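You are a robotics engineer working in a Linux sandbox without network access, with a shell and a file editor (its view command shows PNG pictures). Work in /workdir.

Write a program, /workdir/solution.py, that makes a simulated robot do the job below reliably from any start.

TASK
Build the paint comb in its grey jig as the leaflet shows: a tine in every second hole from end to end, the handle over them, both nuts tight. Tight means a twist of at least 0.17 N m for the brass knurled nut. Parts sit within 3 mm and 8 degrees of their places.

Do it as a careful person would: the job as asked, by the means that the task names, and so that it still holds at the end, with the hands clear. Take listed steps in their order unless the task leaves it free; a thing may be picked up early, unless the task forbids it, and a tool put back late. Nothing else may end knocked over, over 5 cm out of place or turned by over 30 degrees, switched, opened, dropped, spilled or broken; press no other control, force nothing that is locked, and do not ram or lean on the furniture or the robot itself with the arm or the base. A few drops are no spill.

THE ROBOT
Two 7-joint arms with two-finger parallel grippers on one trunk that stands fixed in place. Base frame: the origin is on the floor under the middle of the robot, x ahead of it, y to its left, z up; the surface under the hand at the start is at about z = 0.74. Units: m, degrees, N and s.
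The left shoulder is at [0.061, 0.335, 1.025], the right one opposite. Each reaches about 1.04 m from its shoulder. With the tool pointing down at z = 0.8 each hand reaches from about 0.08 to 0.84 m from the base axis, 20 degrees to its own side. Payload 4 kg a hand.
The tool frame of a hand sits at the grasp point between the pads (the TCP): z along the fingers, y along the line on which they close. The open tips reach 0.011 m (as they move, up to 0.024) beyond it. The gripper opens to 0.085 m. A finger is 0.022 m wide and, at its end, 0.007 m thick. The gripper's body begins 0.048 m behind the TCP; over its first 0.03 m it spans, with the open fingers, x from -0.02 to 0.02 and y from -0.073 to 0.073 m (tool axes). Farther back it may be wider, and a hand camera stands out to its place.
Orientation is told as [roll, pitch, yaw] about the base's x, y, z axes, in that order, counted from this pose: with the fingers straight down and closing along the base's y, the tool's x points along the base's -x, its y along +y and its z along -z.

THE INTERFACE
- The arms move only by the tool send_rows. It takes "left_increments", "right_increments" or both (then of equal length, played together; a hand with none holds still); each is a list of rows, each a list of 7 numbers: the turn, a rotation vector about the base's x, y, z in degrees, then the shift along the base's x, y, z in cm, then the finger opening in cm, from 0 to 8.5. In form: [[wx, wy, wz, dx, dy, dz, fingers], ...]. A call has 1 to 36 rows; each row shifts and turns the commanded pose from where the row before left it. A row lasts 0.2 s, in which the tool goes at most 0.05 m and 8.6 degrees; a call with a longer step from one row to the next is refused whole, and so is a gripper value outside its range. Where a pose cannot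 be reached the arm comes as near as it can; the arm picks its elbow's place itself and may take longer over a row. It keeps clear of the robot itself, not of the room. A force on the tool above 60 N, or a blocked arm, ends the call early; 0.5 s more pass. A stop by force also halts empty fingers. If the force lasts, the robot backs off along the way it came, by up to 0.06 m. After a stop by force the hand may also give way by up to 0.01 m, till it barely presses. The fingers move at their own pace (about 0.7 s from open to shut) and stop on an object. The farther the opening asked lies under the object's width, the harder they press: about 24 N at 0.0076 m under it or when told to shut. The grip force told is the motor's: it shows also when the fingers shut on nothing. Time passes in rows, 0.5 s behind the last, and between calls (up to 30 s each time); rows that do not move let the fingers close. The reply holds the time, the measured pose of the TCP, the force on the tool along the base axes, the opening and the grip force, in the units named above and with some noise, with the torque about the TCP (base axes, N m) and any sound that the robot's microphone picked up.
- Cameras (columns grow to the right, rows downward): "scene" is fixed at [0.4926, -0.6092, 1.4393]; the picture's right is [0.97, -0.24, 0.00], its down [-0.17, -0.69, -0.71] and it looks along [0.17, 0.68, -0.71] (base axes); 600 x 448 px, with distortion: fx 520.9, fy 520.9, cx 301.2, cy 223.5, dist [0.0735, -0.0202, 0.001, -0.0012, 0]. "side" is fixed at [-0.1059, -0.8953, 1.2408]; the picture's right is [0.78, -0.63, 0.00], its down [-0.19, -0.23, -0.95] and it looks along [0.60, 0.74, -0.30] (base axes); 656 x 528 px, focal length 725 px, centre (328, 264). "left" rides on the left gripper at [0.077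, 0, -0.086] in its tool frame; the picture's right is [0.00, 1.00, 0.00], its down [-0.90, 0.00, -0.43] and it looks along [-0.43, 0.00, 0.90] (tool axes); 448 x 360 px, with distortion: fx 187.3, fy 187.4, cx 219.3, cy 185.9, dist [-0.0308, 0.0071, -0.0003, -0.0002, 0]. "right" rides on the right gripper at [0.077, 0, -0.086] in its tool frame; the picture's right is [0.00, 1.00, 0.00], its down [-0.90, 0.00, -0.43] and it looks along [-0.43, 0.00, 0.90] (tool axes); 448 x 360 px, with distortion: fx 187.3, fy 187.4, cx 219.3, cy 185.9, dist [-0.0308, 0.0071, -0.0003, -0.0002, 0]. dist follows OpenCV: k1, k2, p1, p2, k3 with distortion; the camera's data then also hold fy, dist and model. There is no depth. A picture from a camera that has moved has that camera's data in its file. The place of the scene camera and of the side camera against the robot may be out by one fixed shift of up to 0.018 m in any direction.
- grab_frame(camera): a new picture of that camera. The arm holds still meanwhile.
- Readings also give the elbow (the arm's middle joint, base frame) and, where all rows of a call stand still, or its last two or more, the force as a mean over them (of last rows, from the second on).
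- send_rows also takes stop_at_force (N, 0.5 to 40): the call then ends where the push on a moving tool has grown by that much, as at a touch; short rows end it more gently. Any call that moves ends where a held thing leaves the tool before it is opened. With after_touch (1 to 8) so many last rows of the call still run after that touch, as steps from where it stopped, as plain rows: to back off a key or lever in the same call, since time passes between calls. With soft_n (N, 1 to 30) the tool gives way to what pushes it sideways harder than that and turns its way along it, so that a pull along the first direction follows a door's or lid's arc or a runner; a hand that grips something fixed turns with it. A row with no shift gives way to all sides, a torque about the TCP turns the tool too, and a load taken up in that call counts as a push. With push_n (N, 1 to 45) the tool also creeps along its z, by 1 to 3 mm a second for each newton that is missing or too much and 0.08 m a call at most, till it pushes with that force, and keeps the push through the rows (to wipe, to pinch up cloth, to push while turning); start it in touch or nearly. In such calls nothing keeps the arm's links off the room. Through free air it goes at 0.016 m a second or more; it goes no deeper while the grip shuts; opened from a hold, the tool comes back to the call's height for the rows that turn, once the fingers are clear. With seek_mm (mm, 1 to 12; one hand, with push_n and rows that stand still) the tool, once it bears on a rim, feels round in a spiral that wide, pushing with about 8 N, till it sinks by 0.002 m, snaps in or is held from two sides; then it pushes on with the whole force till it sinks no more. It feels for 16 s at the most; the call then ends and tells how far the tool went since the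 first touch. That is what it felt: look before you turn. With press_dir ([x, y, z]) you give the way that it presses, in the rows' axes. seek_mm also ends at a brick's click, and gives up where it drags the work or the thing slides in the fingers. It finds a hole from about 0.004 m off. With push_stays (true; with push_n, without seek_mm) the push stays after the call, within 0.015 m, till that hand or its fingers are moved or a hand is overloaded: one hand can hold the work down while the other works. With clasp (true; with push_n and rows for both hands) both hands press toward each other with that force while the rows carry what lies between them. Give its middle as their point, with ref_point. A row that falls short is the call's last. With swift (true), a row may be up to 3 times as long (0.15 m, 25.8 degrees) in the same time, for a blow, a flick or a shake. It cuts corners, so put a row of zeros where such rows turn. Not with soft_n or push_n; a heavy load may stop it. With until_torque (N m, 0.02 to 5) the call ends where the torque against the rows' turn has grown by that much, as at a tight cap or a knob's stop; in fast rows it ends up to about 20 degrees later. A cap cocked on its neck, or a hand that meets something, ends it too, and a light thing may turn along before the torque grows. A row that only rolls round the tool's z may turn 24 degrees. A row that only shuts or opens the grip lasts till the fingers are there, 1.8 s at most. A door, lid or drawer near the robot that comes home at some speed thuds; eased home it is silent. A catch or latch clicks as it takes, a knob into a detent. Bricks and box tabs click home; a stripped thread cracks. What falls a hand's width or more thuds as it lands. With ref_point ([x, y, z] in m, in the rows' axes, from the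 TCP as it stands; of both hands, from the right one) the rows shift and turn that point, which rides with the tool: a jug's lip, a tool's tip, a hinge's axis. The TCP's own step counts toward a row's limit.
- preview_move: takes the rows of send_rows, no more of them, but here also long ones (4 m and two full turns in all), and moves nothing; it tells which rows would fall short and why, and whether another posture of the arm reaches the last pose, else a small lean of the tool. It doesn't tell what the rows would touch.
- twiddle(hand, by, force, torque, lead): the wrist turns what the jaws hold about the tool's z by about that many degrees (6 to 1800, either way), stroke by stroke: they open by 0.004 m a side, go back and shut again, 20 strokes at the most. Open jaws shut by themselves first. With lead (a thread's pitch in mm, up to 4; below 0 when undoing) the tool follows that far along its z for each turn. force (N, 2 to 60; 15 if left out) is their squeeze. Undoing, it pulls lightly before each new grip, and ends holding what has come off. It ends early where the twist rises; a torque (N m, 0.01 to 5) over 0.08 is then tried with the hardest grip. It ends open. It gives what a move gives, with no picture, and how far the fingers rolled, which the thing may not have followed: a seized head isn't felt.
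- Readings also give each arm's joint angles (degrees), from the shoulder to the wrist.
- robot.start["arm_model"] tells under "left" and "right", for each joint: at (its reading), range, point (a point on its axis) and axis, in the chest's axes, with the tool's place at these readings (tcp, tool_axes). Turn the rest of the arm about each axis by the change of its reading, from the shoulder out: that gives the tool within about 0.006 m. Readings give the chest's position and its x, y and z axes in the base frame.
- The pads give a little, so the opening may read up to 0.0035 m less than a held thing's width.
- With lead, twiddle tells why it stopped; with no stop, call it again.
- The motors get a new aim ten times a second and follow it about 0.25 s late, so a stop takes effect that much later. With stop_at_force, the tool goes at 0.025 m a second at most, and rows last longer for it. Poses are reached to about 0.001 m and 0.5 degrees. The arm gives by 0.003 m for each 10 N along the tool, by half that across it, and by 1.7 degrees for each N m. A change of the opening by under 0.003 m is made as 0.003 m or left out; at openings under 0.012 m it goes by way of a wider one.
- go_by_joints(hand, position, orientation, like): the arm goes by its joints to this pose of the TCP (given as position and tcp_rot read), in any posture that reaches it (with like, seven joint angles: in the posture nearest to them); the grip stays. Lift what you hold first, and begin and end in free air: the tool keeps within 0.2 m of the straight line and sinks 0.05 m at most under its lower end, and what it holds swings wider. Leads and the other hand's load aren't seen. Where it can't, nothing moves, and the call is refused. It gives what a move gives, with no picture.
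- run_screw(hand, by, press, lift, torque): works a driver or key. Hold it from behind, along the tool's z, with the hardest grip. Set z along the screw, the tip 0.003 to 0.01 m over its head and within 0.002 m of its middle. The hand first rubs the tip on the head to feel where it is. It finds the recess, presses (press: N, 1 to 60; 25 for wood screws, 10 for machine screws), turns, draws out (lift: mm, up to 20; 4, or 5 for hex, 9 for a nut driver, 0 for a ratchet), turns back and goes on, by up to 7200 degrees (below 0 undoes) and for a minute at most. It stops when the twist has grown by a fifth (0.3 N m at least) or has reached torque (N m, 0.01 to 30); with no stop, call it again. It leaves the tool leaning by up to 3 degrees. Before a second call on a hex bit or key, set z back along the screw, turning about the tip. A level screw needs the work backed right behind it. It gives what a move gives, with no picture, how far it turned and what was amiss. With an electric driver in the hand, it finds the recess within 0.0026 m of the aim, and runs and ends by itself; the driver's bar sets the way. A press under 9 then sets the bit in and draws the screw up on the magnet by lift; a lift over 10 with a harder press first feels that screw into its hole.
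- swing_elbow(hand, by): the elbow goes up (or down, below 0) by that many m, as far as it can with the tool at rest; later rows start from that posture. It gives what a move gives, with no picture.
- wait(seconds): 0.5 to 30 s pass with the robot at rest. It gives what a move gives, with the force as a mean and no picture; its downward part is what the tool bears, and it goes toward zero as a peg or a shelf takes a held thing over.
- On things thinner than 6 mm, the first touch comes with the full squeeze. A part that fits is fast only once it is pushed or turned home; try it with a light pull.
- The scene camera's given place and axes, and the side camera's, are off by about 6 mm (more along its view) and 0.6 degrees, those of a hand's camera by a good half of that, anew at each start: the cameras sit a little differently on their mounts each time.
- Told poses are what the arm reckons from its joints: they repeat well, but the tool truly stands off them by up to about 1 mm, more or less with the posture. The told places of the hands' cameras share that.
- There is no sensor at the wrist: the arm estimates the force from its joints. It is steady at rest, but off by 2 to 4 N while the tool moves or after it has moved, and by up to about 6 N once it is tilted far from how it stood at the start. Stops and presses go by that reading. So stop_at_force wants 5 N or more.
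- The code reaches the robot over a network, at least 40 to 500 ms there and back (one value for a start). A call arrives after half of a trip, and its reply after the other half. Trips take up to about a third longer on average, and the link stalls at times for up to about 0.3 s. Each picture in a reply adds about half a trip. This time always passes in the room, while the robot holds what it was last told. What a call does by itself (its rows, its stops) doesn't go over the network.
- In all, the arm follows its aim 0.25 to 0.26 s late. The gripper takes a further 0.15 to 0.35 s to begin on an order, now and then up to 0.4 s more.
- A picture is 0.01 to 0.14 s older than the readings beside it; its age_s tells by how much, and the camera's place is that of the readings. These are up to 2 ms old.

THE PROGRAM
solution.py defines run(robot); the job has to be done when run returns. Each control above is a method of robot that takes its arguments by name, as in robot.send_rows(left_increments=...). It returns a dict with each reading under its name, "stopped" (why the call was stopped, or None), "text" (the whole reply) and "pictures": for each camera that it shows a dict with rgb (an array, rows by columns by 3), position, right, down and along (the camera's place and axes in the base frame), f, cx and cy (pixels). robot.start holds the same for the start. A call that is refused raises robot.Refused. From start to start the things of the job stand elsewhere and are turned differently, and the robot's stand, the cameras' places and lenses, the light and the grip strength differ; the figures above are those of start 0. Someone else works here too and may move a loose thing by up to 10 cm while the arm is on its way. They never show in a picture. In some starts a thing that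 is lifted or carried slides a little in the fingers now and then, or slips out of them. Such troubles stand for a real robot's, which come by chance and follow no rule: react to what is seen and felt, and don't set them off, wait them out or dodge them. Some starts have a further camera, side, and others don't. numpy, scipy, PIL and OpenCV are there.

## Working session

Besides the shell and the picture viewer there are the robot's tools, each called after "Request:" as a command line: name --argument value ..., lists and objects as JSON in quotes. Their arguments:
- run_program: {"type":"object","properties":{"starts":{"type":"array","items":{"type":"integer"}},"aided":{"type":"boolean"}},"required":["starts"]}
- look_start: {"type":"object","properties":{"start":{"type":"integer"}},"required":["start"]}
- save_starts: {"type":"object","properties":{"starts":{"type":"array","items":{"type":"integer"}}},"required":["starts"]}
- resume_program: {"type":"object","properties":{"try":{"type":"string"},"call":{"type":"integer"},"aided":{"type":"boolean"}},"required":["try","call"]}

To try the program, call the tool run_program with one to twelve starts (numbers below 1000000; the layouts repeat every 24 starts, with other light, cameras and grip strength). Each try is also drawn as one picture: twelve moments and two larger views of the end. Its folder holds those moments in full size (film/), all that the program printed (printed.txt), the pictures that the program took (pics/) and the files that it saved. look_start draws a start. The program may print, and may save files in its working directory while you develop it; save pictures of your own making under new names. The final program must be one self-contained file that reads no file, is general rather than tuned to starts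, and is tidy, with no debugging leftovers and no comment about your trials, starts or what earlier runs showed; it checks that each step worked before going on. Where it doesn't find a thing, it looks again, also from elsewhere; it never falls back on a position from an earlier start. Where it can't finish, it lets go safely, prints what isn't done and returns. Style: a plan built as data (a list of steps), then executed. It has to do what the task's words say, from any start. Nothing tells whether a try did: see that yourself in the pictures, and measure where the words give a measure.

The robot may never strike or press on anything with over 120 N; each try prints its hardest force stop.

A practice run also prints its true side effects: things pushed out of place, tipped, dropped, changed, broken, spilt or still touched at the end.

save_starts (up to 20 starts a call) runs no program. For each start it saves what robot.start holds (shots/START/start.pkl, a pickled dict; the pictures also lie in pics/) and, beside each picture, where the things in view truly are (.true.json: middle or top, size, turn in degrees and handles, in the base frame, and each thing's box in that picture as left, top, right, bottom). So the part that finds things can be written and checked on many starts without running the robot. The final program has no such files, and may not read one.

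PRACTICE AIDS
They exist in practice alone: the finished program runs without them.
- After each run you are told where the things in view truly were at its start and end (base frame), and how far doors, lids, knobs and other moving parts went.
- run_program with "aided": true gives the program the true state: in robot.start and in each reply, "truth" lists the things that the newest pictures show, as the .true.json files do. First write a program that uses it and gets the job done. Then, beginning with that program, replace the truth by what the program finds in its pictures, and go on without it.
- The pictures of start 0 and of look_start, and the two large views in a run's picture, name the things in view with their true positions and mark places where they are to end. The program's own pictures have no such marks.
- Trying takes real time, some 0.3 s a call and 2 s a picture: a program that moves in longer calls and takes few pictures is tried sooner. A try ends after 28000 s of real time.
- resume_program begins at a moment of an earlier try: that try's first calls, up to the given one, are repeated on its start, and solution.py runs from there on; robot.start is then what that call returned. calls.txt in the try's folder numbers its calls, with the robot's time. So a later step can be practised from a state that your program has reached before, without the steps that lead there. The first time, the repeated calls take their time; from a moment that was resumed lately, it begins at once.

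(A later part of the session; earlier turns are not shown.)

```bash
cd /workdir; cat src/c_hand.py src/d_plan.py
```

```text
# ------------------------------------------------------------------ moving

class Setback(Exception):
    """Something went wrong that another attempt may put right."""


class Slip(Setback):
    def __init__(self, model, pose):
        super().__init__(f"the {model.name} slipped out of the fingers")
        self.model, self.pose = model, pose


class Hand:
    """One arm. Its aim is the commanded x, y, z, yaw, lean and roll, with the yaw not wrapped."""

    REACH = 0.718             # from the shoulder to the wrist
    WRIST = 0.3095            # from the wrist to the TCP
    POSTURE = [0, 30, 0, 90, 0, 70, 0]
    GRID = np.array([0.001, 0.001, 0.001, 0.5, 0.5, 0.5])

    def __init__(self, robot, side):
        self.robot, self.side, self.reading = robot, side, robot.start
        self.outwards = 1 if side == "left" else -1
        self.shoulder = np.array([0.061, 0.335 * self.outwards, 1.025])
        roll_axis = robot.start["arm_model"][side]["axis"][-1][2]
        self.winding = -np.sign(roll_axis * self.read("joint angles")[-1])
        self.opening = 0.085
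        self.mount = np.eye(4)
        self.load = self.held = None          # the model in the fingers, and its pose in the hand's frame
        self.width = 0.0                      # at which the fingers last stopped
        self.asked = []                       # steep poses, and whether the arm can take them up
        self.aim = np.zeros(6)
        self.resync()

    def read(self, name):
        return self.reading[f"{self.side}_{name}"]

    @property
    def pose(self):
        roll, pitch, yaw = self.read("tcp_rot")
        return frame(self.read("position"), yaw, -pitch, roll)

    @property
    def aimed(self):
        return frame(self.aim[:3], *self.aim[3:])

    @property
    def is_wound_up(self):
        """Whether the shoulder or the wrist has swung through to its other side, where the joints soon run out."""
        joints = self.read("joint angles")
        return min(joints[1], joints[5]) < 0 or max(abs(joints[0]), abs(joints[4])) > 95

    def look(self):
        picture = self.robot.grab_frame(camera=self.side)["pictures"][self.side]
        return View(picture, self.pose, self.read("grip_width"), self.mount)

    def examine(self):
        """Measures whether the load has slid in the fingers. Returns the view, with the load left out."""
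        view = self.look()
        if self.load:
            before = self.pose @ self.held
            freedom = leeway(0, 0.5, 4) if self.load.is_round else leeway(5, 0.7, 3, 0, 4, 0.7)
            pose, score = recheck(view, self.load, before, freedom)
            trace("held", self.load.name, brief(inverse(before) @ pose), round(score, 2), "abs", brief(inverse(self.pose) @ pose)) #DBG
            view.items.append((self.load, pose, "%.2f" % score)) #DBG
            seen = inverse(self.pose) @ pose
            if score > 0.35 and (pose[2, 3] < before[2, 3] - 0.002 or not self.load.is_round):
                self.held = seen
            elif score > 0.7:
                self.held = shift(y=(seen - self.held)[1, 3]) @ self.held
            view.hide(self.load.placed(self.pose @ self.held))
        return view

    # What the arm can do

    def free_yaw(self, position):
        """The yaw at which the wrist has as much room to roll one way as the other."""
        return bearing(position[:2] - self.shoulder[:2]) + 180 * self.winding

    def twist(self, pose):
        return wrap(bearing(pose[:2, 0]) - self.free_yaw(pose[:3, 3]) + 10 * self.winding) - 10 * self.winding

    def shortfall(self, pose, spare=0.0):
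        """The level shift that would bring a pose within reach, with so much to spare."""
        arm = pose[:3, 3] + self.WRIST * pose[:3, 2] - self.shoulder
        level = hypot(*arm[:2])
        excess = max(level + spare - max(self.REACH ** 2 - arm[2] ** 2, 0) ** 0.5, 0)
        return arm * (1, 1, 0) * -excess / level

    def is_cramped(self, pose):
        """Whether the wrist is too near the trunk or a shoulder, at a pose or as the hand backs off from it."""
        wrists = apply(pose, [(0, 0, self.WRIST), (0, 0, self.WRIST + 0.1)])
        own, other = (np.linalg.norm(wrists - self.shoulder * (1, side, 1), axis=1).min() for side in (1, -1))
        return wrists[:, 0].min() < 0.15 or own < 0.26 or other < 0.20

    def reaches(self, pose):
        return not self.shortfall(pose).any() and abs(self.twist(pose)) < 152 and not self.is_cramped(pose)

    def nearest(self, pose):
        return shift(*self.shortfall(pose)) @ pose

    def manages(self, pose):
        """Asks the robot whether the arm can go from here to a pose, unless it has asked about one much like it."""
        for other, answer in self.asked:
            if apart(pose, other) < 0.03 and turn_between(pose, other) < (3 if answer else 12):
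                return answer
        way = [self.nearest(frame(point[:3], *point[3:])) for point in np.linspace(self.aim, self.aim_for(pose), 17)]
        rows = [self.row(before, after) for before, after in zip(way, way[1:])]
        text = self.robot.preview_move(**{f"{self.side}_increments": rows})["text"]
        trace("preview", self.side, brief(pose), text[:230]) #DBG
        self.asked.append((pose, "fall short" not in text))
        return self.asked[-1][1]

    # Rows and calls

    def resync(self, slack=0.0):
        """Takes over those parts of the measured pose that are off by more than slack steps of the grid.

        Returns the largest of these errors.
        """
        error = np.r_[self.pose[:3, 3], angles(self.pose)] - self.aim
        error[3] = wrap(error[3])
        if abs(error[3]) > 20:              # a turn was cut short, perhaps by more than half a round
            error[3] = self.aim_for(self.pose)[3] - self.aim[3]
        steps = np.round(error / self.GRID) * (abs(error / self.GRID) > slack)
        self.aim = self.aim + steps * self.GRID
        return abs(steps).max()

    def aim_for(self, pose):
        aim = np.r_[pose[:3, 3], self.free_yaw(pose[:3, 3]) + self.twist(pose), angles(pose)[1:]]
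        return np.round(aim / self.GRID) * self.GRID

    def row(self, before, after, share=1.0):
        turn = Rotation.from_matrix(after[:3, :3] @ before[:3, :3].T).as_rotvec(degrees=True)
        return (share * np.r_[turn, 100 * (after - before)[:3, 3]]).tolist() + [100 * float(self.opening)]

    def rows_to(self, pose, pace=0.04, keep_in_reach=False):
        goal = self.aim_for(pose)
        change = goal - self.aim
        distance = np.linalg.norm(change[:3])
        only_rolls = distance < 0.0018 and not goal[4:].any() and not self.aim[4:].any()
        most_turn = 20 if only_rolls else 8.4
        count = int(np.ceil(max(distance / pace, np.linalg.norm(change[3:]) / most_turn) - 1e-6))
        way = [frame(point[:3], *point[3:]) for point in np.linspace(self.aim, goal, count + 1)]
        if keep_in_reach:
            way[1:-1] = [self.nearest(point) for point in way[1:-1]]
        rows = []
        for before, after in zip(way, way[1:]):
            parts = 1 + int(max(turn_between(before, after) / (most_turn + 0.1),
                                np.linalg.norm((after - before)[:3, 3]) / 0.049))
            rows += [self.row(before, after, 1 / parts)] * parts
        self.aim = goal
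        return rows

    def still(self, count=1):
        return [[0.0] * 6 + [100 * float(self.opening)]] * count

    def send(self, rows, **options):
        """Plays rows. Returns whether they were stopped."""
        for first in range(0, len(rows), 36):
            self.reading = self.robot.send_rows(**{f"{self.side}_increments": rows[first:first + 36]}, **options)
            trace_call(self, len(rows[first:first + 36]), options) #DBG
            stopped = self.reading["stopped"]
            if stopped:
                self.resync()
            empty = self.read("grip_width") < (self.width + self.opening) / 2 or "left the" in (stopped or "")
            if self.load and empty:
                model, self.load = self.load, None
                raise Slip(model, self.pose @ self.held)
            if stopped:
                return True
        return False

    def run(self, rows):
        if self.send(rows):
            raise Setback(f"the {self.side} arm was stopped: {self.reading['stopped']}")

    # Motions

    def move(self, pose, pace=0.04):
        """A straight move through free air that comes to rest on the pose."""
        for _ in range(3):
            self.run(self.rows_to(pose, pace) + self.still(2))
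            error = self.resync(np.array([0.75, 0.75, 1.5, 1.5, 1.3, 1.3]))
            if not error:
                return
        if error > 3:
            raise Setback(f"the {self.side} arm fell short")

    def hang(self, pose):
        """How far the gripper and its load reach under the TCP."""
        solids = self.load.placed(pose @ self.held) if self.load else []
        return pose[2, 3] - min([underside(pose, self.opening)] + [lowest([solid]) for solid in solids])

    def travel(self, pose, opening=None, over=0.90):
        """Goes to a pose, or as near as it reaches, with the gripper and its load passing over a height."""
        way = [self.aimed, pose, pose]
        if apart(self.aimed, pose) > 0.02 or turn_between(self.aimed, pose) > 20:
            if not self.load and underside(self.aimed, self.opening) < TABLE + POCKET_FLOOR:
                self.back_off(0.06)         # the fingers may be under something
            cruise = over + max(self.hang(self.aimed), self.hang(pose))
            way[:2] = [raised(end, max(cruise - end[2, 3], 0)) for end in (self.aimed, pose)]
        rows = []
        for point in way:
            rows += self.rows_to(self.nearest(point), keep_in_reach=True)
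            self.opening = self.opening if opening is None else opening
        self.run(rows + self.still(2))
        self.resync(2.0)

    def feel(self, pose, pace=0.002, force=6):
        """Moves down to a pose unless something is in the way. Returns the height left."""
        for _ in range(4):
            before = self.pose[2, 3]
            stopped = self.send(self.rows_to(pose, pace), stop_at_force=force)
            if not stopped or before - self.pose[2, 3] < 0.001:
                break
        return self.pose[2, 3] - pose[2, 3]

    def rise(self, height, pace=0.015):
        self.run(self.rows_to(raised(self.aimed, height), pace))

    def back_off(self, distance):
        self.run(self.rows_to(self.nearest(self.aimed @ shift(z=distance)), 0.015))

    def shut_on(self, grip):
        """Shuts the fingers. Returns whether they stopped at the grip's width."""
        self.opening = max(grip.width - 0.010, 0.0)
        self.run(self.still())
        self.width = self.read("grip_width")
        return -0.003 < self.width - grip.width < 0.005

    def release(self, play=0.008):
        self.load = None
        self.opening = min(self.width + play, 0.085)
        self.run(self.still())

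    def lookouts(self):
        """Poses from which the camera overlooks the table."""
        for x, y in ((0.59, 0.36), (0.56, 0.10), (0.56, 0.62), (0.42, 0.25)) if self.side == "left" else \
                ((0.58, -0.15), (0.54, 0.08), (0.58, -0.36), (0.42, -0.10)):
            position = np.array([x, y, 1.05])
            yield frame(position, self.free_yaw(position) - 155 * self.winding)

    def circle(self, around, stations):
        """Views of a place. A station is the wrist's twist, how far the TCP is ahead, its height and its lean."""
        if self.twist(self.aimed) * self.winding > 0:
            stations = stations[::-1]
        views = []
        for twist, ahead, height, lean in stations:
            place = frame((*around[:2, 3], height), self.free_yaw(around[:3, 3]) + twist * self.winding)
            self.travel(place @ frame((ahead, 0, 0), lean=lean), 0.085, 0.87)
            views.append(self.look())
        return views

    def park(self):
        """Takes the hand away from the table, and the arm back into its usual posture."""
        position = np.array([0.41, 0.48 * self.outwards, 1.02])
        pose = frame(position, self.free_yaw(position) + np.clip(self.twist(self.pose), -120, 120))
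        if apart(self.pose, pose) > 0.01:
            self.travel(pose)
        if apart(self.pose, pose) > 0.05:   # the arm is caught near the trunk, so it first moves away from that
            self.travel(shift(0.15, 0.05 * self.outwards, 0.02) @ self.aimed)
            self.travel(pose)
        if self.is_wound_up or apart(self.pose, pose) > 0.05:
            with suppress(self.robot.Refused):
                self.reading = self.robot.go_by_joints(hand=self.side, position=position.tolist(), like=self.POSTURE,
                                                       orientation=[0, 0, float(angles(pose)[0])])
                trace("unwound", self.side, self.read("joint angles"), self.reading["text"][:200]) #DBG
                self.aim = self.aim_for(pose)
                self.asked.clear()
        if apart(self.pose, pose) > 0.05:
            raise Setback(f"the {self.side} arm did not get out of the way")


# ------------------------------------------------------------------ choosing grips

PLAY = 0.014                  # how much wider than a thing the fingers come down on it
STEEPEST = 71                 # tilt of a hand
UNTURNED = 200                # the cost of laying a thing down as it hangs
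FINGERTIPS = Grip((0, 0, 0), 1, 0.0, 0.0001)


def probes(step_x, step_y, count):
    """Offsets on a grid, the nearest first; those along x count as nearer."""
    grid = sorted(product(range(-5, 6), range(-3, 4)), key=lambda k: k[0] ** 2 + 3 * k[1] ** 2)
    return [shift(i * step_x, j * step_y) for i, j in grid[:count]]


@dataclass(frozen=True)
class Fitting:
    """How a part goes into its seat."""
    entry: float              # how far it is lowered past the rim
    fall: float               # how far it falls from there when it is let go
    slack: float              # by how much the lowering may stop short
    spots: list               # where it is tried, counted from the seat


FITTINGS = {BAR: Fitting(POCKET_DEPTH, 0, 0.0035, probes(0.002, 0.0013, 15)),
            TINE: Fitting(SHAFT - 0.012, 0.012, 0.024, probes(0.0014, 0.0013, 33)),
            HANDLE: Fitting(STUD_HEIGHT, 0, 0.005, probes(0.002, 0.0013, 15)),
            NUT: Fitting(0.0035, 0.0025, 0.002, probes(0.0015, 0.0015, 24))}


@dataclass
class Hold:
    """A way to take a thing."""
    cost: float
    hand: Hand
    grip: Grip
    opening: float
    pose: np.ndarray          # of the hand


def steepness(pose):
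    return tilt(pose) / 2 + (tilt(pose) / 15) ** 2


def holds(hand, model, thing):
    """The ways to take a thing as it lies. A round one may be taken askew; it then turns in the fingers."""
    for grip in model.grips:
        across = model.is_round and grip.axis == 1
        if across:
            lines = [frame(yaw=bearing(thing[:2, 2]) + turn)[:3, 1] for turn in range(0, 360, 15)]
        elif model.is_round:
            lines = [frame(yaw=bearing(thing[:2, 2]) + turn)[:3, 1] for turn in (90, 270) if abs(thing[2, 2]) < 0.4]
        else:
            lines = [sign * thing[:3, grip.axis] for sign in (1, -1)]
        for line in lines:
            skew = abs(line @ thing[:3, 2]) * across
            if skew < 0.8 and abs(line[2]) < 0.75:
                base = frame(apply(thing, grip.centre), bearing(line) - 90, 0, degrees(asin(line[2])))
                cost = grip.cost + (30 + 100 * skew) * (skew > 0.1)
                for lean in range(-70, 66, 5):
                    pose = base @ grasp(grip, lean)
                    for play in (PLAY, PLAY / 2, PLAY * 2)[:3 if skew > 0.1 else 2]:
                        yield Hold(cost + steepness(pose) + max(lean, 0) / 2 + 500 * abs(play - PLAY), hand, grip,
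                                   round(grip.width + play, 3), pose)


def in_hand(model, thing, hand_pose):
    """A thing's pose in a hand's frame; a round thing is counted as spun till its y or x is along the hand's y or z."""
    held = inverse(hand_pose) @ thing
    spin = bearing(held[1, :2]) - 90 if abs(held[1, 2]) < 0.1 else bearing(held[2, :2])
    return held @ frame(yaw=spin) if model.is_round else held


def stance(hand, pose, opening, rise, points):
    """The cost of having a hand at a pose, and rising from there, among these points of things."""
    if tilt(pose) > STEEPEST or not (hand.reaches(pose) and hand.reaches(raised(pose, rise))):
        return np.inf
    room = 1000 * clearance(pose, opening, points)
    strain = 1000 * np.linalg.norm(hand.shortfall(raised(pose, rise), spare=0.008))
    return (hand.twist(pose) / 50) ** 2 + 0.25 * (10 - room) ** 2 + 0.3 * strain ** 2 if room > 1 else np.inf


def seatings(model, seat, held):
    """The poses, with their costs, in which a thing that is held so can be let go in its seat."""
    if abs(held[1, 2]) > 0.1:
        return []
    turns = range(0, 360, 15 if model.is_round else 180)
    poses = [raised(seat, FITTINGS[model].fall) @ frame(yaw=turn) for turn in turns]
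    return [(steepness(pose @ inverse(held)), pose) for pose in poses if tilt(pose @ inverse(held)) < 52]


def restings(model, held, opening, work, points):
    """The poses, with their costs, in which a thing that is held so can be let go on the table near the robot.

    A tine is laid across the robot's front. Other things are stood upright, or tipped so that they fall upright;
    one that is upside down is first turned onto its side.
    """
    if model is TINE:
        attitudes = [(0, frame(lean=sign * LYING_TILT)) for sign in (1, -1)]
    elif model is NUT:
        attitudes = [(abs(tip), frame(lean=tip)) for tip in (*range(-30, 31, 5), -95, 95)]
    else:
        attitudes = [(abs(tip), frame(roll=tip)) for tip in (*range(-40, 41, 5), -125, 125)]
    choices = []
    for cost, attitude in attitudes + [(UNTURNED, shift(*-held[:3, 3]) @ held)]:
        hand_pose = attitude @ inverse(held)
        bottom = lowest(model.placed(attitude))
        drop = max(bottom - underside(hand_pose, opening), 0)
        if tilt(hand_pose) < STEEPEST:
            middle = apply(attitude, filling(model).mean(0))
            cost += 3000 * drop + steepness(hand_pose) / 2
            choices.append((cost, shift(*-middle[:2], drop - bottom) @ attitude))
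    plan, goals = cKDTree(points[points[:, 2] > BOARD, :2]), []
    for (cost, pose), yaw in product(sorted(choices, key=lambda choice: choice[0])[:2],
                                     range(90, 450, 180 if model is TINE else 45)):
        pose = frame(yaw=yaw) @ pose
        footprint = apply(pose, filling(model))[:, :2]
        for aside in (0, -0.07, 0.07, -0.14, 0.14):
            spot = np.array([max(0.40, NEAR_EDGE - footprint[:, 0].min()), work[1, 3] + aside])
            room = 1000 * plan.query(footprint + spot, distance_upper_bound=0.06)[0].min()
            if room > 10:
                goals.append((cost + 50 * abs(aside) + 0.01 * max(60 - room, 0) ** 2, shift(*spot, TABLE) @ pose))
    return goals


def escapes(model, thing, work, points):
    """Level shifts that take a thing away from the others, the least crowded way first."""
    body = apply(thing, filling(model))
    others = cKDTree(points[points[:, 2] > body[:, 2].min() + 0.002])

    def crowding(way):
        distances = others.query(body + np.linspace(0.2, 1, 5)[:, None, None] * way, distance_upper_bound=0.05)[0]
        return np.exp(-distances / 0.008).mean(1).max() + 0.1 * np.exp(-distances[-1] / 0.02).mean()

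    ways = [length * frame(yaw=yaw)[:3, 0] for length in (0.04, 0.07) for yaw in range(0, 360, 20)]
    least, most = NEAR_EDGE - body[:, 0].min(), max(work[0, 3] + BEHIND_JIG - body[:, 0].max(), 0)
    return sorted((way for way in ways if least < way[0] < most), key=crowding)


def touches(hands, model, thing, points):
    """Hands and the poses, the best first, in which their shut fingertips rest on the top of a thing."""
    body = apply(thing, filling(model))
    top = body[body[:, 2] > body[:, 2].max() - 0.0025]
    inner = top[np.argsort(np.linalg.norm(top - body.mean(0), axis=1))[:max(len(top) // 4, 5)]]
    spot = np.r_[inner.mean(0)[:2], body[:, 2].max()]
    poses = [frame(spot, yaw) @ grasp(FINGERTIPS, lean) for yaw in range(0, 360, 15) for lean in range(-70, 31, 10)]
    options = [(steepness(pose) + stance(hand, pose, 0.0, 0.02, points), hand, pose)
               for hand, pose in product(hands, poses)]
    return [(hand, pose) for cost, hand, pose in sorted(options, key=lambda option: option[0]) if cost < np.inf]
```

```bash
cd /workdir; sed -n 1,350p src/e_job.py
```

```text
# ------------------------------------------------------------------ the job

JIG_SEAT = shift(z=-POCKET_FLOOR)
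ASKEW = 0.0011                # a thing that is so much wider than its grip sits askew in the fingers
TIGHT = (0.21, 0.18)          # N m: the twist that a nut has to stand at first, and if the fingers keep sliding on it
STALL = 0.35                  # N m: the twist at which a stroke ends
NIP = 20                      # the last turn of a nut that has stood the twist
STROKES = ((0, 280), (-8, 120), (-12, 120), (-16, 120), (-20, 120), (-25, 100), (-30, 80))   # a hand's lean and sweep
CALIBRATING = ((-125, 0, 0.90, 20), (-45, 0.07, 0.93, -20), (35, 0, 0.89, 0), (110, 0.05, 0.94, 0))
SURVEYING = tuple((twist, -0.075, 0.89, 0) for twist in (-135, -45, 45, 135))


def aligned(pose, like):
    """The same lie of a thing that looks alike from both ends, with the heading nearer to another pose's."""
    return pose if pose[:3, 0] @ like[:3, 0] >= 0 else pose @ frame(yaw=180)


def agrees(one, other, distance, turn):
    return apart(one, other) < distance and turn_between(one, other) < turn


def in_seat(model, pose, seat):
    off = inverse(seat) @ aligned(pose, seat)
    ends = np.zeros((1, 3)) if model.is_round else np.outer(STUD_PLACES, (1, 0, 0))
    aside = 0.006 if model is NUT else 0.0035
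    return np.all(abs(apply(off, ends) - ends) < (aside, aside, 0.0035)) and tilt(off) < 10


class Job:
    """Knows where the things are. The work is the bar's seat in the jig; all other seats are counted from it."""

    def __init__(self, robot):
        self.robot = robot
        self.hands = {side: Hand(robot, side) for side in ("left", "right")}
        self.hand = None          # the hand that is out over the table
        self.work = None
        self.fitted = []          # models and their seats
        self.knocked_out = []     # the same of parts that have to be fitted again
        self.loose = {model: [] for model in (BAR, HANDLE, RACK, TINE, NUT)}
        self.lost = {}            # for a model, a place that wants a close look
        self.boards = np.zeros((1, 3))   # points of the boards, which hinder a grip on what has fallen beside them
        self.failed = []          # poses of a hand at which a grip came to nothing, since the last part went in

    def use(self, hand):
        """Takes the other hand out of the way."""
        if hand is not self.hand:
            next(other for other in self.hands.values() if other is not hand).park()
            self.hand = hand
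        return hand

    def things(self, but=()):
        things = [(model, pose) for model, poses in self.loose.items() for pose in poses
                  if not any(pose is other for other in but)]
        if self.work is not None:
            things += [(model, self.work @ seat) for model, seat in [(JIG, JIG_SEAT)] + self.fitted]
        return things

    def points(self, but=()):
        return np.vstack([apply(pose, filling(model)) for model, pose in self.things(but)] + [self.boards])

    def skyline(self):
        """A height at which a load passes over everything."""
        return self.points()[:, 2].max() + 0.015

    def forget(self, model, thing):
        self.loose[model] = [pose for pose in self.loose[model] if pose is not thing]

    def note_fitted(self, model, seat):
        self.fitted.append((model, seat))
        self.failed.clear()

    def doubt(self, parts):
        """Has parts that were fitted looked for and, if they are out of their seats, fitted again."""
        self.fitted = [part for part in self.fitted if not any(part is other for other in parts)]
        self.knocked_out += parts
        self.lost[parts[0][0]] = self.work
        raise Setback(f"a {parts[0][0].name} is no longer seen in its seat")

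    def recover(self, trouble):
        for hand in self.hands.values():
            hand.resync()
        if isinstance(trouble, Slip):
            self.lost[trouble.model] = trouble.pose

    def prepare(self):
        """Puts right what would hinder the next step."""
        for hand in self.hands.values():
            if hand.is_wound_up:
                hand.park()
        while self.knocked_out:
            self.fit_part(*self.knocked_out[-1])
            self.knocked_out.pop()

    # Finding the loose things

    def calibrate(self, hand, model, things):
        """Finds how a camera sits on its hand, from four views of these things. Returns the views, if they agree."""
        middle = frame(np.mean([pose[:3, 3] for pose in things], axis=0))
        views = hand.circle(middle, CALIBRATING)
        things, sightings = find(views[0], model, middle, 0.2) or things, []
        marks = [(0, 0, model.plan[2])] if model.is_round else np.linspace(model.holes[0], model.holes[-1], 3)
        for view, (number, thing) in product(views, enumerate(things)):
            pose, score = refit(view, model, thing, 1.4 * model.freedom)
            view.items.append((model, pose, "%.2f" % score)) #DBG
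            if score > 0.45:
                sightings.append((view, number, view.project(apply(pose, marks))))
        if len({view for view, _, _ in sightings}) < len(views):
            trace("sightings", len(sightings)) #DBG
            return None
        mount, things, miss = adjust_mount(things, leeway(20, 20, 10, 0, 2, 5), marks, sightings)
        level = min(model.levels, key=lambda level: abs(level - things[0][2, 3]))
        if all(abs(thing[2, 3] - level) < 0.004 and tilt(thing) < 1 for thing in things):
            things = [frame((*thing[:2, 3], level), angles(thing)[0]) for thing in things]
            mount, _, miss = adjust_mount(things, leeway(20, 20, 0.5, 0, 0.2, 5), marks, sightings)
        trace("mount", hand.side, brief(mount), round(miss, 2), len(sightings), model.name, brief(things[0])) #DBG
        if miss > 0.7:
            return None
        hand.mount = mount
        for view in views:
            view.remount(mount)
        return views

    def take_stock(self, views, model, place):
        """Brings what is known of one kind of thing round a place up to date. Returns whether none is missing."""
        before, wanted = self.loose[model], model.count - sum(other is model for other, _ in self.fitted)
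        others = cKDTree(self.points(before))
        fits = []
        for pose, score in locate(views, model, place, 0.22, self.things(before)):
            if model is NUT and apart(pose, place) < 0.03 and pose[:3, 2] @ place[:3, 2] < 0:
                pose = pose @ OTHER_FACE    # its faces look alike, so it is taken to lie as it was let go
            if lowest(model.placed(pose)) < BOARD + 0.008 or others.query(apply(pose, filling(model)))[0].min() < 0.01:
                fits.append((pose, score - 0.08 * sum(apart(pose, missed) < 0.03 for missed in self.failed)))
        outer = [pose for pose in before if apart(pose, place) > 0.12]
        unmoved = [pose for pose in outer if any(apart(pose, other) < 0.01 for other, _ in fits)]
        fits = [(pose, score) for pose, score in fits if all(apart(pose, other) > 0.01 for other in unmoved)]
        unseen = [pose for pose in outer if not any(pose is other for other in unmoved)]
        self.loose[model] = (unmoved + distinct(model, fits) + unseen)[:wanted]
        complete = len(self.loose[model]) == wanted
        vague = [pose for pose, score in fits if score > (model.least_score if complete else 0.35)
                 and apart(pose, place) > 0.07 and (score < 0.75 or tilt(pose) > 5)]
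        if vague:
            self.lost[model] = min(vague, key=lambda pose: apart(pose, place))
        racked = [pose[:3, 3] for pose in self.loose[TINE] if abs(pose[2, 3] - TINE.levels[0]) < 0.004]
        if len(racked) == TINE.count:
            self.loose[RACK] = [frame((*np.mean(racked, 0)[:2], BOARD), bearing(longest_direction(racked)))]
        trace("stock", model.name, [brief(pose) for pose in self.loose[model]], "vague" * len(vague)) #DBG
        return complete

    def search(self, model):
        """Looks from four sides where a thing was lost, and then at other places till none is missing."""
        start = self.lost.get(model, self.work)
        places = sorted((frame((x, y, TABLE)) for x in (0.45, 0.69) for y in (-0.27, 0, 0.27, 0.54)),
                        key=lambda place: -apart(place, start))
        for _ in range(10):
            if model not in self.lost and not places:
                break
            place = self.lost[model] if model in self.lost else places.pop()
            hand = min(self.hands.values(),
                       key=lambda hand: apart(place, frame(hand.shoulder)) - 0.08 * (hand is self.hand))
            views = self.use(hand).circle(place, SURVEYING)
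            self.lost.pop(model, None)
            self.boards = np.unique(np.vstack([self.boards, board_points(views, place)]), axis=0)
            if self.take_stock(views, model, place) and model not in self.lost:
                break
        if not self.loose[model]:
            self.failed.clear()
            raise Setback(f"no {model.name} was found")

    # Finding the work

    def long_parts(self):
        """The jig and the topmost long part in it, with their seats."""
        return [(JIG, JIG_SEAT)] + [part for part in self.fitted if not part[0].is_round][-1:]

    def fit_work(self, view, guess, freedom, coming=()):
        """Fits the work as a whole and then by its top. Returns its pose, a score and whether the top was seen well."""
        solids = [solid for model, seat in (*self.fitted, *coming) for solid in model.placed(guess @ seat)]
        sights = []
        for model, seat in self.long_parts():
            top = model.placed(guess @ seat)[0][:, 2].max()
            above = [solid for solid in solids if not (model is HANDLE and np.ptp(solid, axis=0).max() > 0.05)]
            sights.append((view.without(above, top + 0.002), model.moved(seat)))
        pose, score = fit(sights, guess, freedom)
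        finer, agreement = fit(sights[-1:], pose, leeway(1, 1, 0, 0, 0, 0.5))
        view.items += [(model, finer @ seat, "%.2f/%.2f" % (score, agreement)) for model, seat in self.long_parts()] #DBG
        if score > 0.35: trace("work", brief(finer), round(score, 2), round(agreement, 2), brief(inverse(guess) @ finer)) #DBG
        return (finer, score, True) if agreement > 0.5 else (pose, score, False)

    def spot_work(self, view, around, radius, coming):
        """Looks for the work within a radius of a pose. Returns whether it was seen."""
        guesses = [] if self.work is None else [self.work]
        for model, seat in self.long_parts():
            for pose in candidates(view, model, TABLE + POCKET_FLOOR + seat[2, 3], around[:2, 3], radius):
                outwards = frame(yaw=bearing(pose[:3, 3] - self.hands["left"].shoulder))
                guess = aligned(pose, outwards if self.work is None else self.work) @ inverse(seat)
                guesses.append(self.fit_work(view, guess, JIG.freedom, coming)[0])
        fits = [self.fit_work(view, guess, JIG.freedom, coming) for guess in guesses if guess[0, 3] > NEAR_EDGE]
        pose, score, _ = max(fits, key=lambda entry: entry[1], default=(None, 0, False))
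        if score > JIG.least_score:
            self.work = pose
        return score > JIG.least_score

    def scan_for_work(self, coming):
        """Looks from above, and then from one place after another. Returns whether the work was seen."""
        hand = self.hand
        ways = [(hand, pose) for pose in hand.lookouts()]
        ways.insert(0, (hand, frame((hand.aim[0] - 0.05, hand.aim[1], 1.0), angles(ways[0][1])[0])))
        if not hand.load:
            ways += [(other, pose) for other in self.hands.values() if other is not hand for pose in other.lookouts()]
        for hand, pose in ways:
            self.use(hand).travel(pose, None if hand.load else 0.085)
            if self.spot_work(hand.examine(), hand.pose, 0.4, coming):
                return True
        return False

    def across_work(self, hand):
        """A pose from which the camera sees the work from end to end, also past a long load."""
        poses = [frame((*self.work[:2, 3], 0.95), angles(self.work)[0] + turn) @ shift(0.05) for turn in (-90, 90)]
        return min((pose for pose in poses if abs(hand.twist(pose)) < 150),
                   key=lambda pose: abs(hand.twist(pose) - hand.twist(hand.pose))
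                   + 3000 * np.linalg.norm(hand.shortfall(pose)))

    def find_work(self, coming=()):
        """Finds the work afresh, till a view across it shows it where it was last seen."""
        hand = self.hand
        for _ in range(4):
            before = self.work
            if before is not None:
                self.use(hand).travel(self.across_work(hand))
                if self.spot_work(hand.examine(), before, 0.13, coming):
                    if agrees(self.work, before, 0.03, 15):
                        return
                    continue
            if not self.scan_for_work(coming):
                break
        if self.fitted and not self.fitted[-1][0].is_round:
            self.doubt(self.fitted[-1:])
        raise Setback("the jig was not seen to stand still")

    def visit_work(self, hand, viewpoint, coming=()):
        """Brings the hand to a viewpoint, which depends on the work, and measures the work from there.

        Where the fingers hide too much of it, a view across it that shows it in the same place will do.
        """
        confirmed = False
        for _ in range(3):
            self.use(hand).travel(viewpoint(), over=self.skyline() if hand.load else 0.87)
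            view = hand.examine()
            pose, score, exact = self.fit_work(view, self.work, leeway(3, 3, 0, 0, 0, 1), coming)
            if hand.aim[4] > 25:            # from so low, the pocket's wall is taken for the end of the bar
                pose = pose @ shift(-(inverse(self.work) @ pose)[0, 3])
            if score > 0.4 and agrees(pose, self.work, 0.006 if exact else 0.009, 2.5):
                if exact and self.fitted:   # from so near, the bare jig shows only one of its ends
                    self.work = pose
                return view
            if confirmed:
                return view
            before = self.work
            self.find_work(coming)
            confirmed = agrees(self.work, before, 0.004, 2)
        raise Setback("the jig is not where it was seen")

    # Planning

    def manages(self, hand, pose):
        _, lean, roll = angles(pose)
        return -37 < lean < 15 and abs(roll) < 15 or self.use(hand).manages(pose)

    def ending(self, hand, model, held, width, seat, points, limit=np.inf):
        """The cost and the pose of the best way to let go of a load in a seat or, with no seat, on the table."""
        opening = round(width + PLAY, 3)
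        if seat is None:
            goals, rise = restings(model, held, opening, self.work, points), 0.03
        else:
            goals, rise = seatings(model, self.work @ seat, held), FITTINGS[model].entry + 0.01
        goals = [(cost + stance(hand, pose @ inverse(held), opening, rise, points), pose)
                 for cost, pose in goals if cost < limit]
        return next(((cost, pose) for cost, pose in sorted(goals, key=lambda goal: goal[0])
                     if cost < limit and self.manages(hand, pose @ inverse(held))), (np.inf, None))

    def plan(self, model, thing, seat):
        """The best hold on a thing with which it can be brought to a seat or, with no seat, to the table."""
        options = [hold for hand in self.hands.values() for hold in holds(hand, model, thing)]
        for hold in options:
            failures = sum(agrees(hold.pose, pose, 0.03, 30) for pose in self.failed)
            hold.cost += 4 * (hold.hand is not self.hand) + (30 * failures if failures < 3 else np.inf)
        there, floor = self.points([thing]), min(lowest(model.placed(thing)), BOARD + 0.003)
        here = np.vstack([there, apply(thing, filling(model))])
        best, least, limit, endings = None, np.inf, np.inf, {}
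        for hold in sorted(options, key=lambda hold: hold.cost):
            if hold.cost >= limit:
                break
            held = in_hand(model, thing, hold.pose)
            key = hold.hand, tuple(held.round(3).ravel())
            if endings.get(key) == np.inf or underside(hold.pose, hold.opening) < floor + 0.001:
                continue
            cost = hold.cost + stance(hold.hand, hold.pose, hold.opening, FITTINGS[model].entry + 0.02, here)
            if cost < limit:
                if key not in endings:
                    endings[key], _ = self.ending(hold.hand, model, held, hold.grip.width, seat, there,
                                                  least - hold.cost)
                if cost + endings[key] < least and self.manages(hold.hand, hold.pose):
                    best, least = hold, cost + endings[key]
                    limit = min(limit, cost + 10 if seat is None and endings[key] < UNTURNED else least)
        trace("plan", model.name, brief(thing), "relay" * (seat is None), round(least, 1), best and (best.hand.side, brief(best.pose), best.grip.centre)) #DBG
        return best

    def plan_drag(self, model, thing):
        """A hand, its pose on a thing and a shift that brings it to where it can be gripped, or else nearer."""
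        def passes(hand, pose, way):
            path = (shift(*share * way) @ pose for share in (0.25, 0.5, 0.75, 1))
            return all(stance(hand, step, 0.0, 0.02, points) < np.inf for step in path) and self.manages(hand, pose)

        points = self.points()
        options = touches(self.hands.values(), model, thing, points)
        drags = []
        for way in escapes(model, thing, self.work, points)[:16]:
            touch = next((touch for touch in options if passes(*touch, way)), None)
            if touch and self.plan(model, shift(*way) @ thing, None):
                return *touch, way
            drags.append(touch and way[0] < -0.02 and (*touch, way))
        if any(drags[:8]):
            return next(drag for drag in drags if drag)
        raise Setback(f"no hand can get at the {model.name}")

    # Handling

    def drag(self, model, thing):
        """Presses the shut fingertips on a thing that cannot be gripped and draws it towards the open."""
        self.forget(model, thing)
        self.lost[model] = thing
        hand, pose, way = self.plan_drag(model, thing)
        trace("drag", model.name, brief(thing), hand.side, brief(pose), np.round(way * 1000)) #DBG
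        self.use(hand).travel(raised(pose, 0.005) @ shift(z=0.06), 0.0)
        hand.feel(raised(pose, 0.005), 0.004)
        if 0.001 < hand.feel(raised(pose, -0.008)) < 0.012:
            hand.resync()
            hand.rise(-0.002)
            hand.send(hand.rows_to(shift(*way) @ hand.aimed, 0.004), stop_at_force=15)
            self.lost[model] = shift(*way / 2) @ thing
        hand.rise(0.006)
        hand.back_off(0.05)
        raise Setback(f"the {model.name} had to be drawn into the open")

    def pick(self, model, thing, hold, trusted):
        """Comes down on a thing, grips and lifts it. One that is not trusted to lie there must be seen first."""
        def sighted(reach, turn):
            view = hand.look().without(others, above=apply(thing, model.middle)[2] + 0.015)
            freedom = leeway(reach, reach, 0) if model.is_round else leeway(reach, reach, reach / 4, 0, 0, turn)
            seen, score = recheck(view, model, pose @ held, freedom)
```

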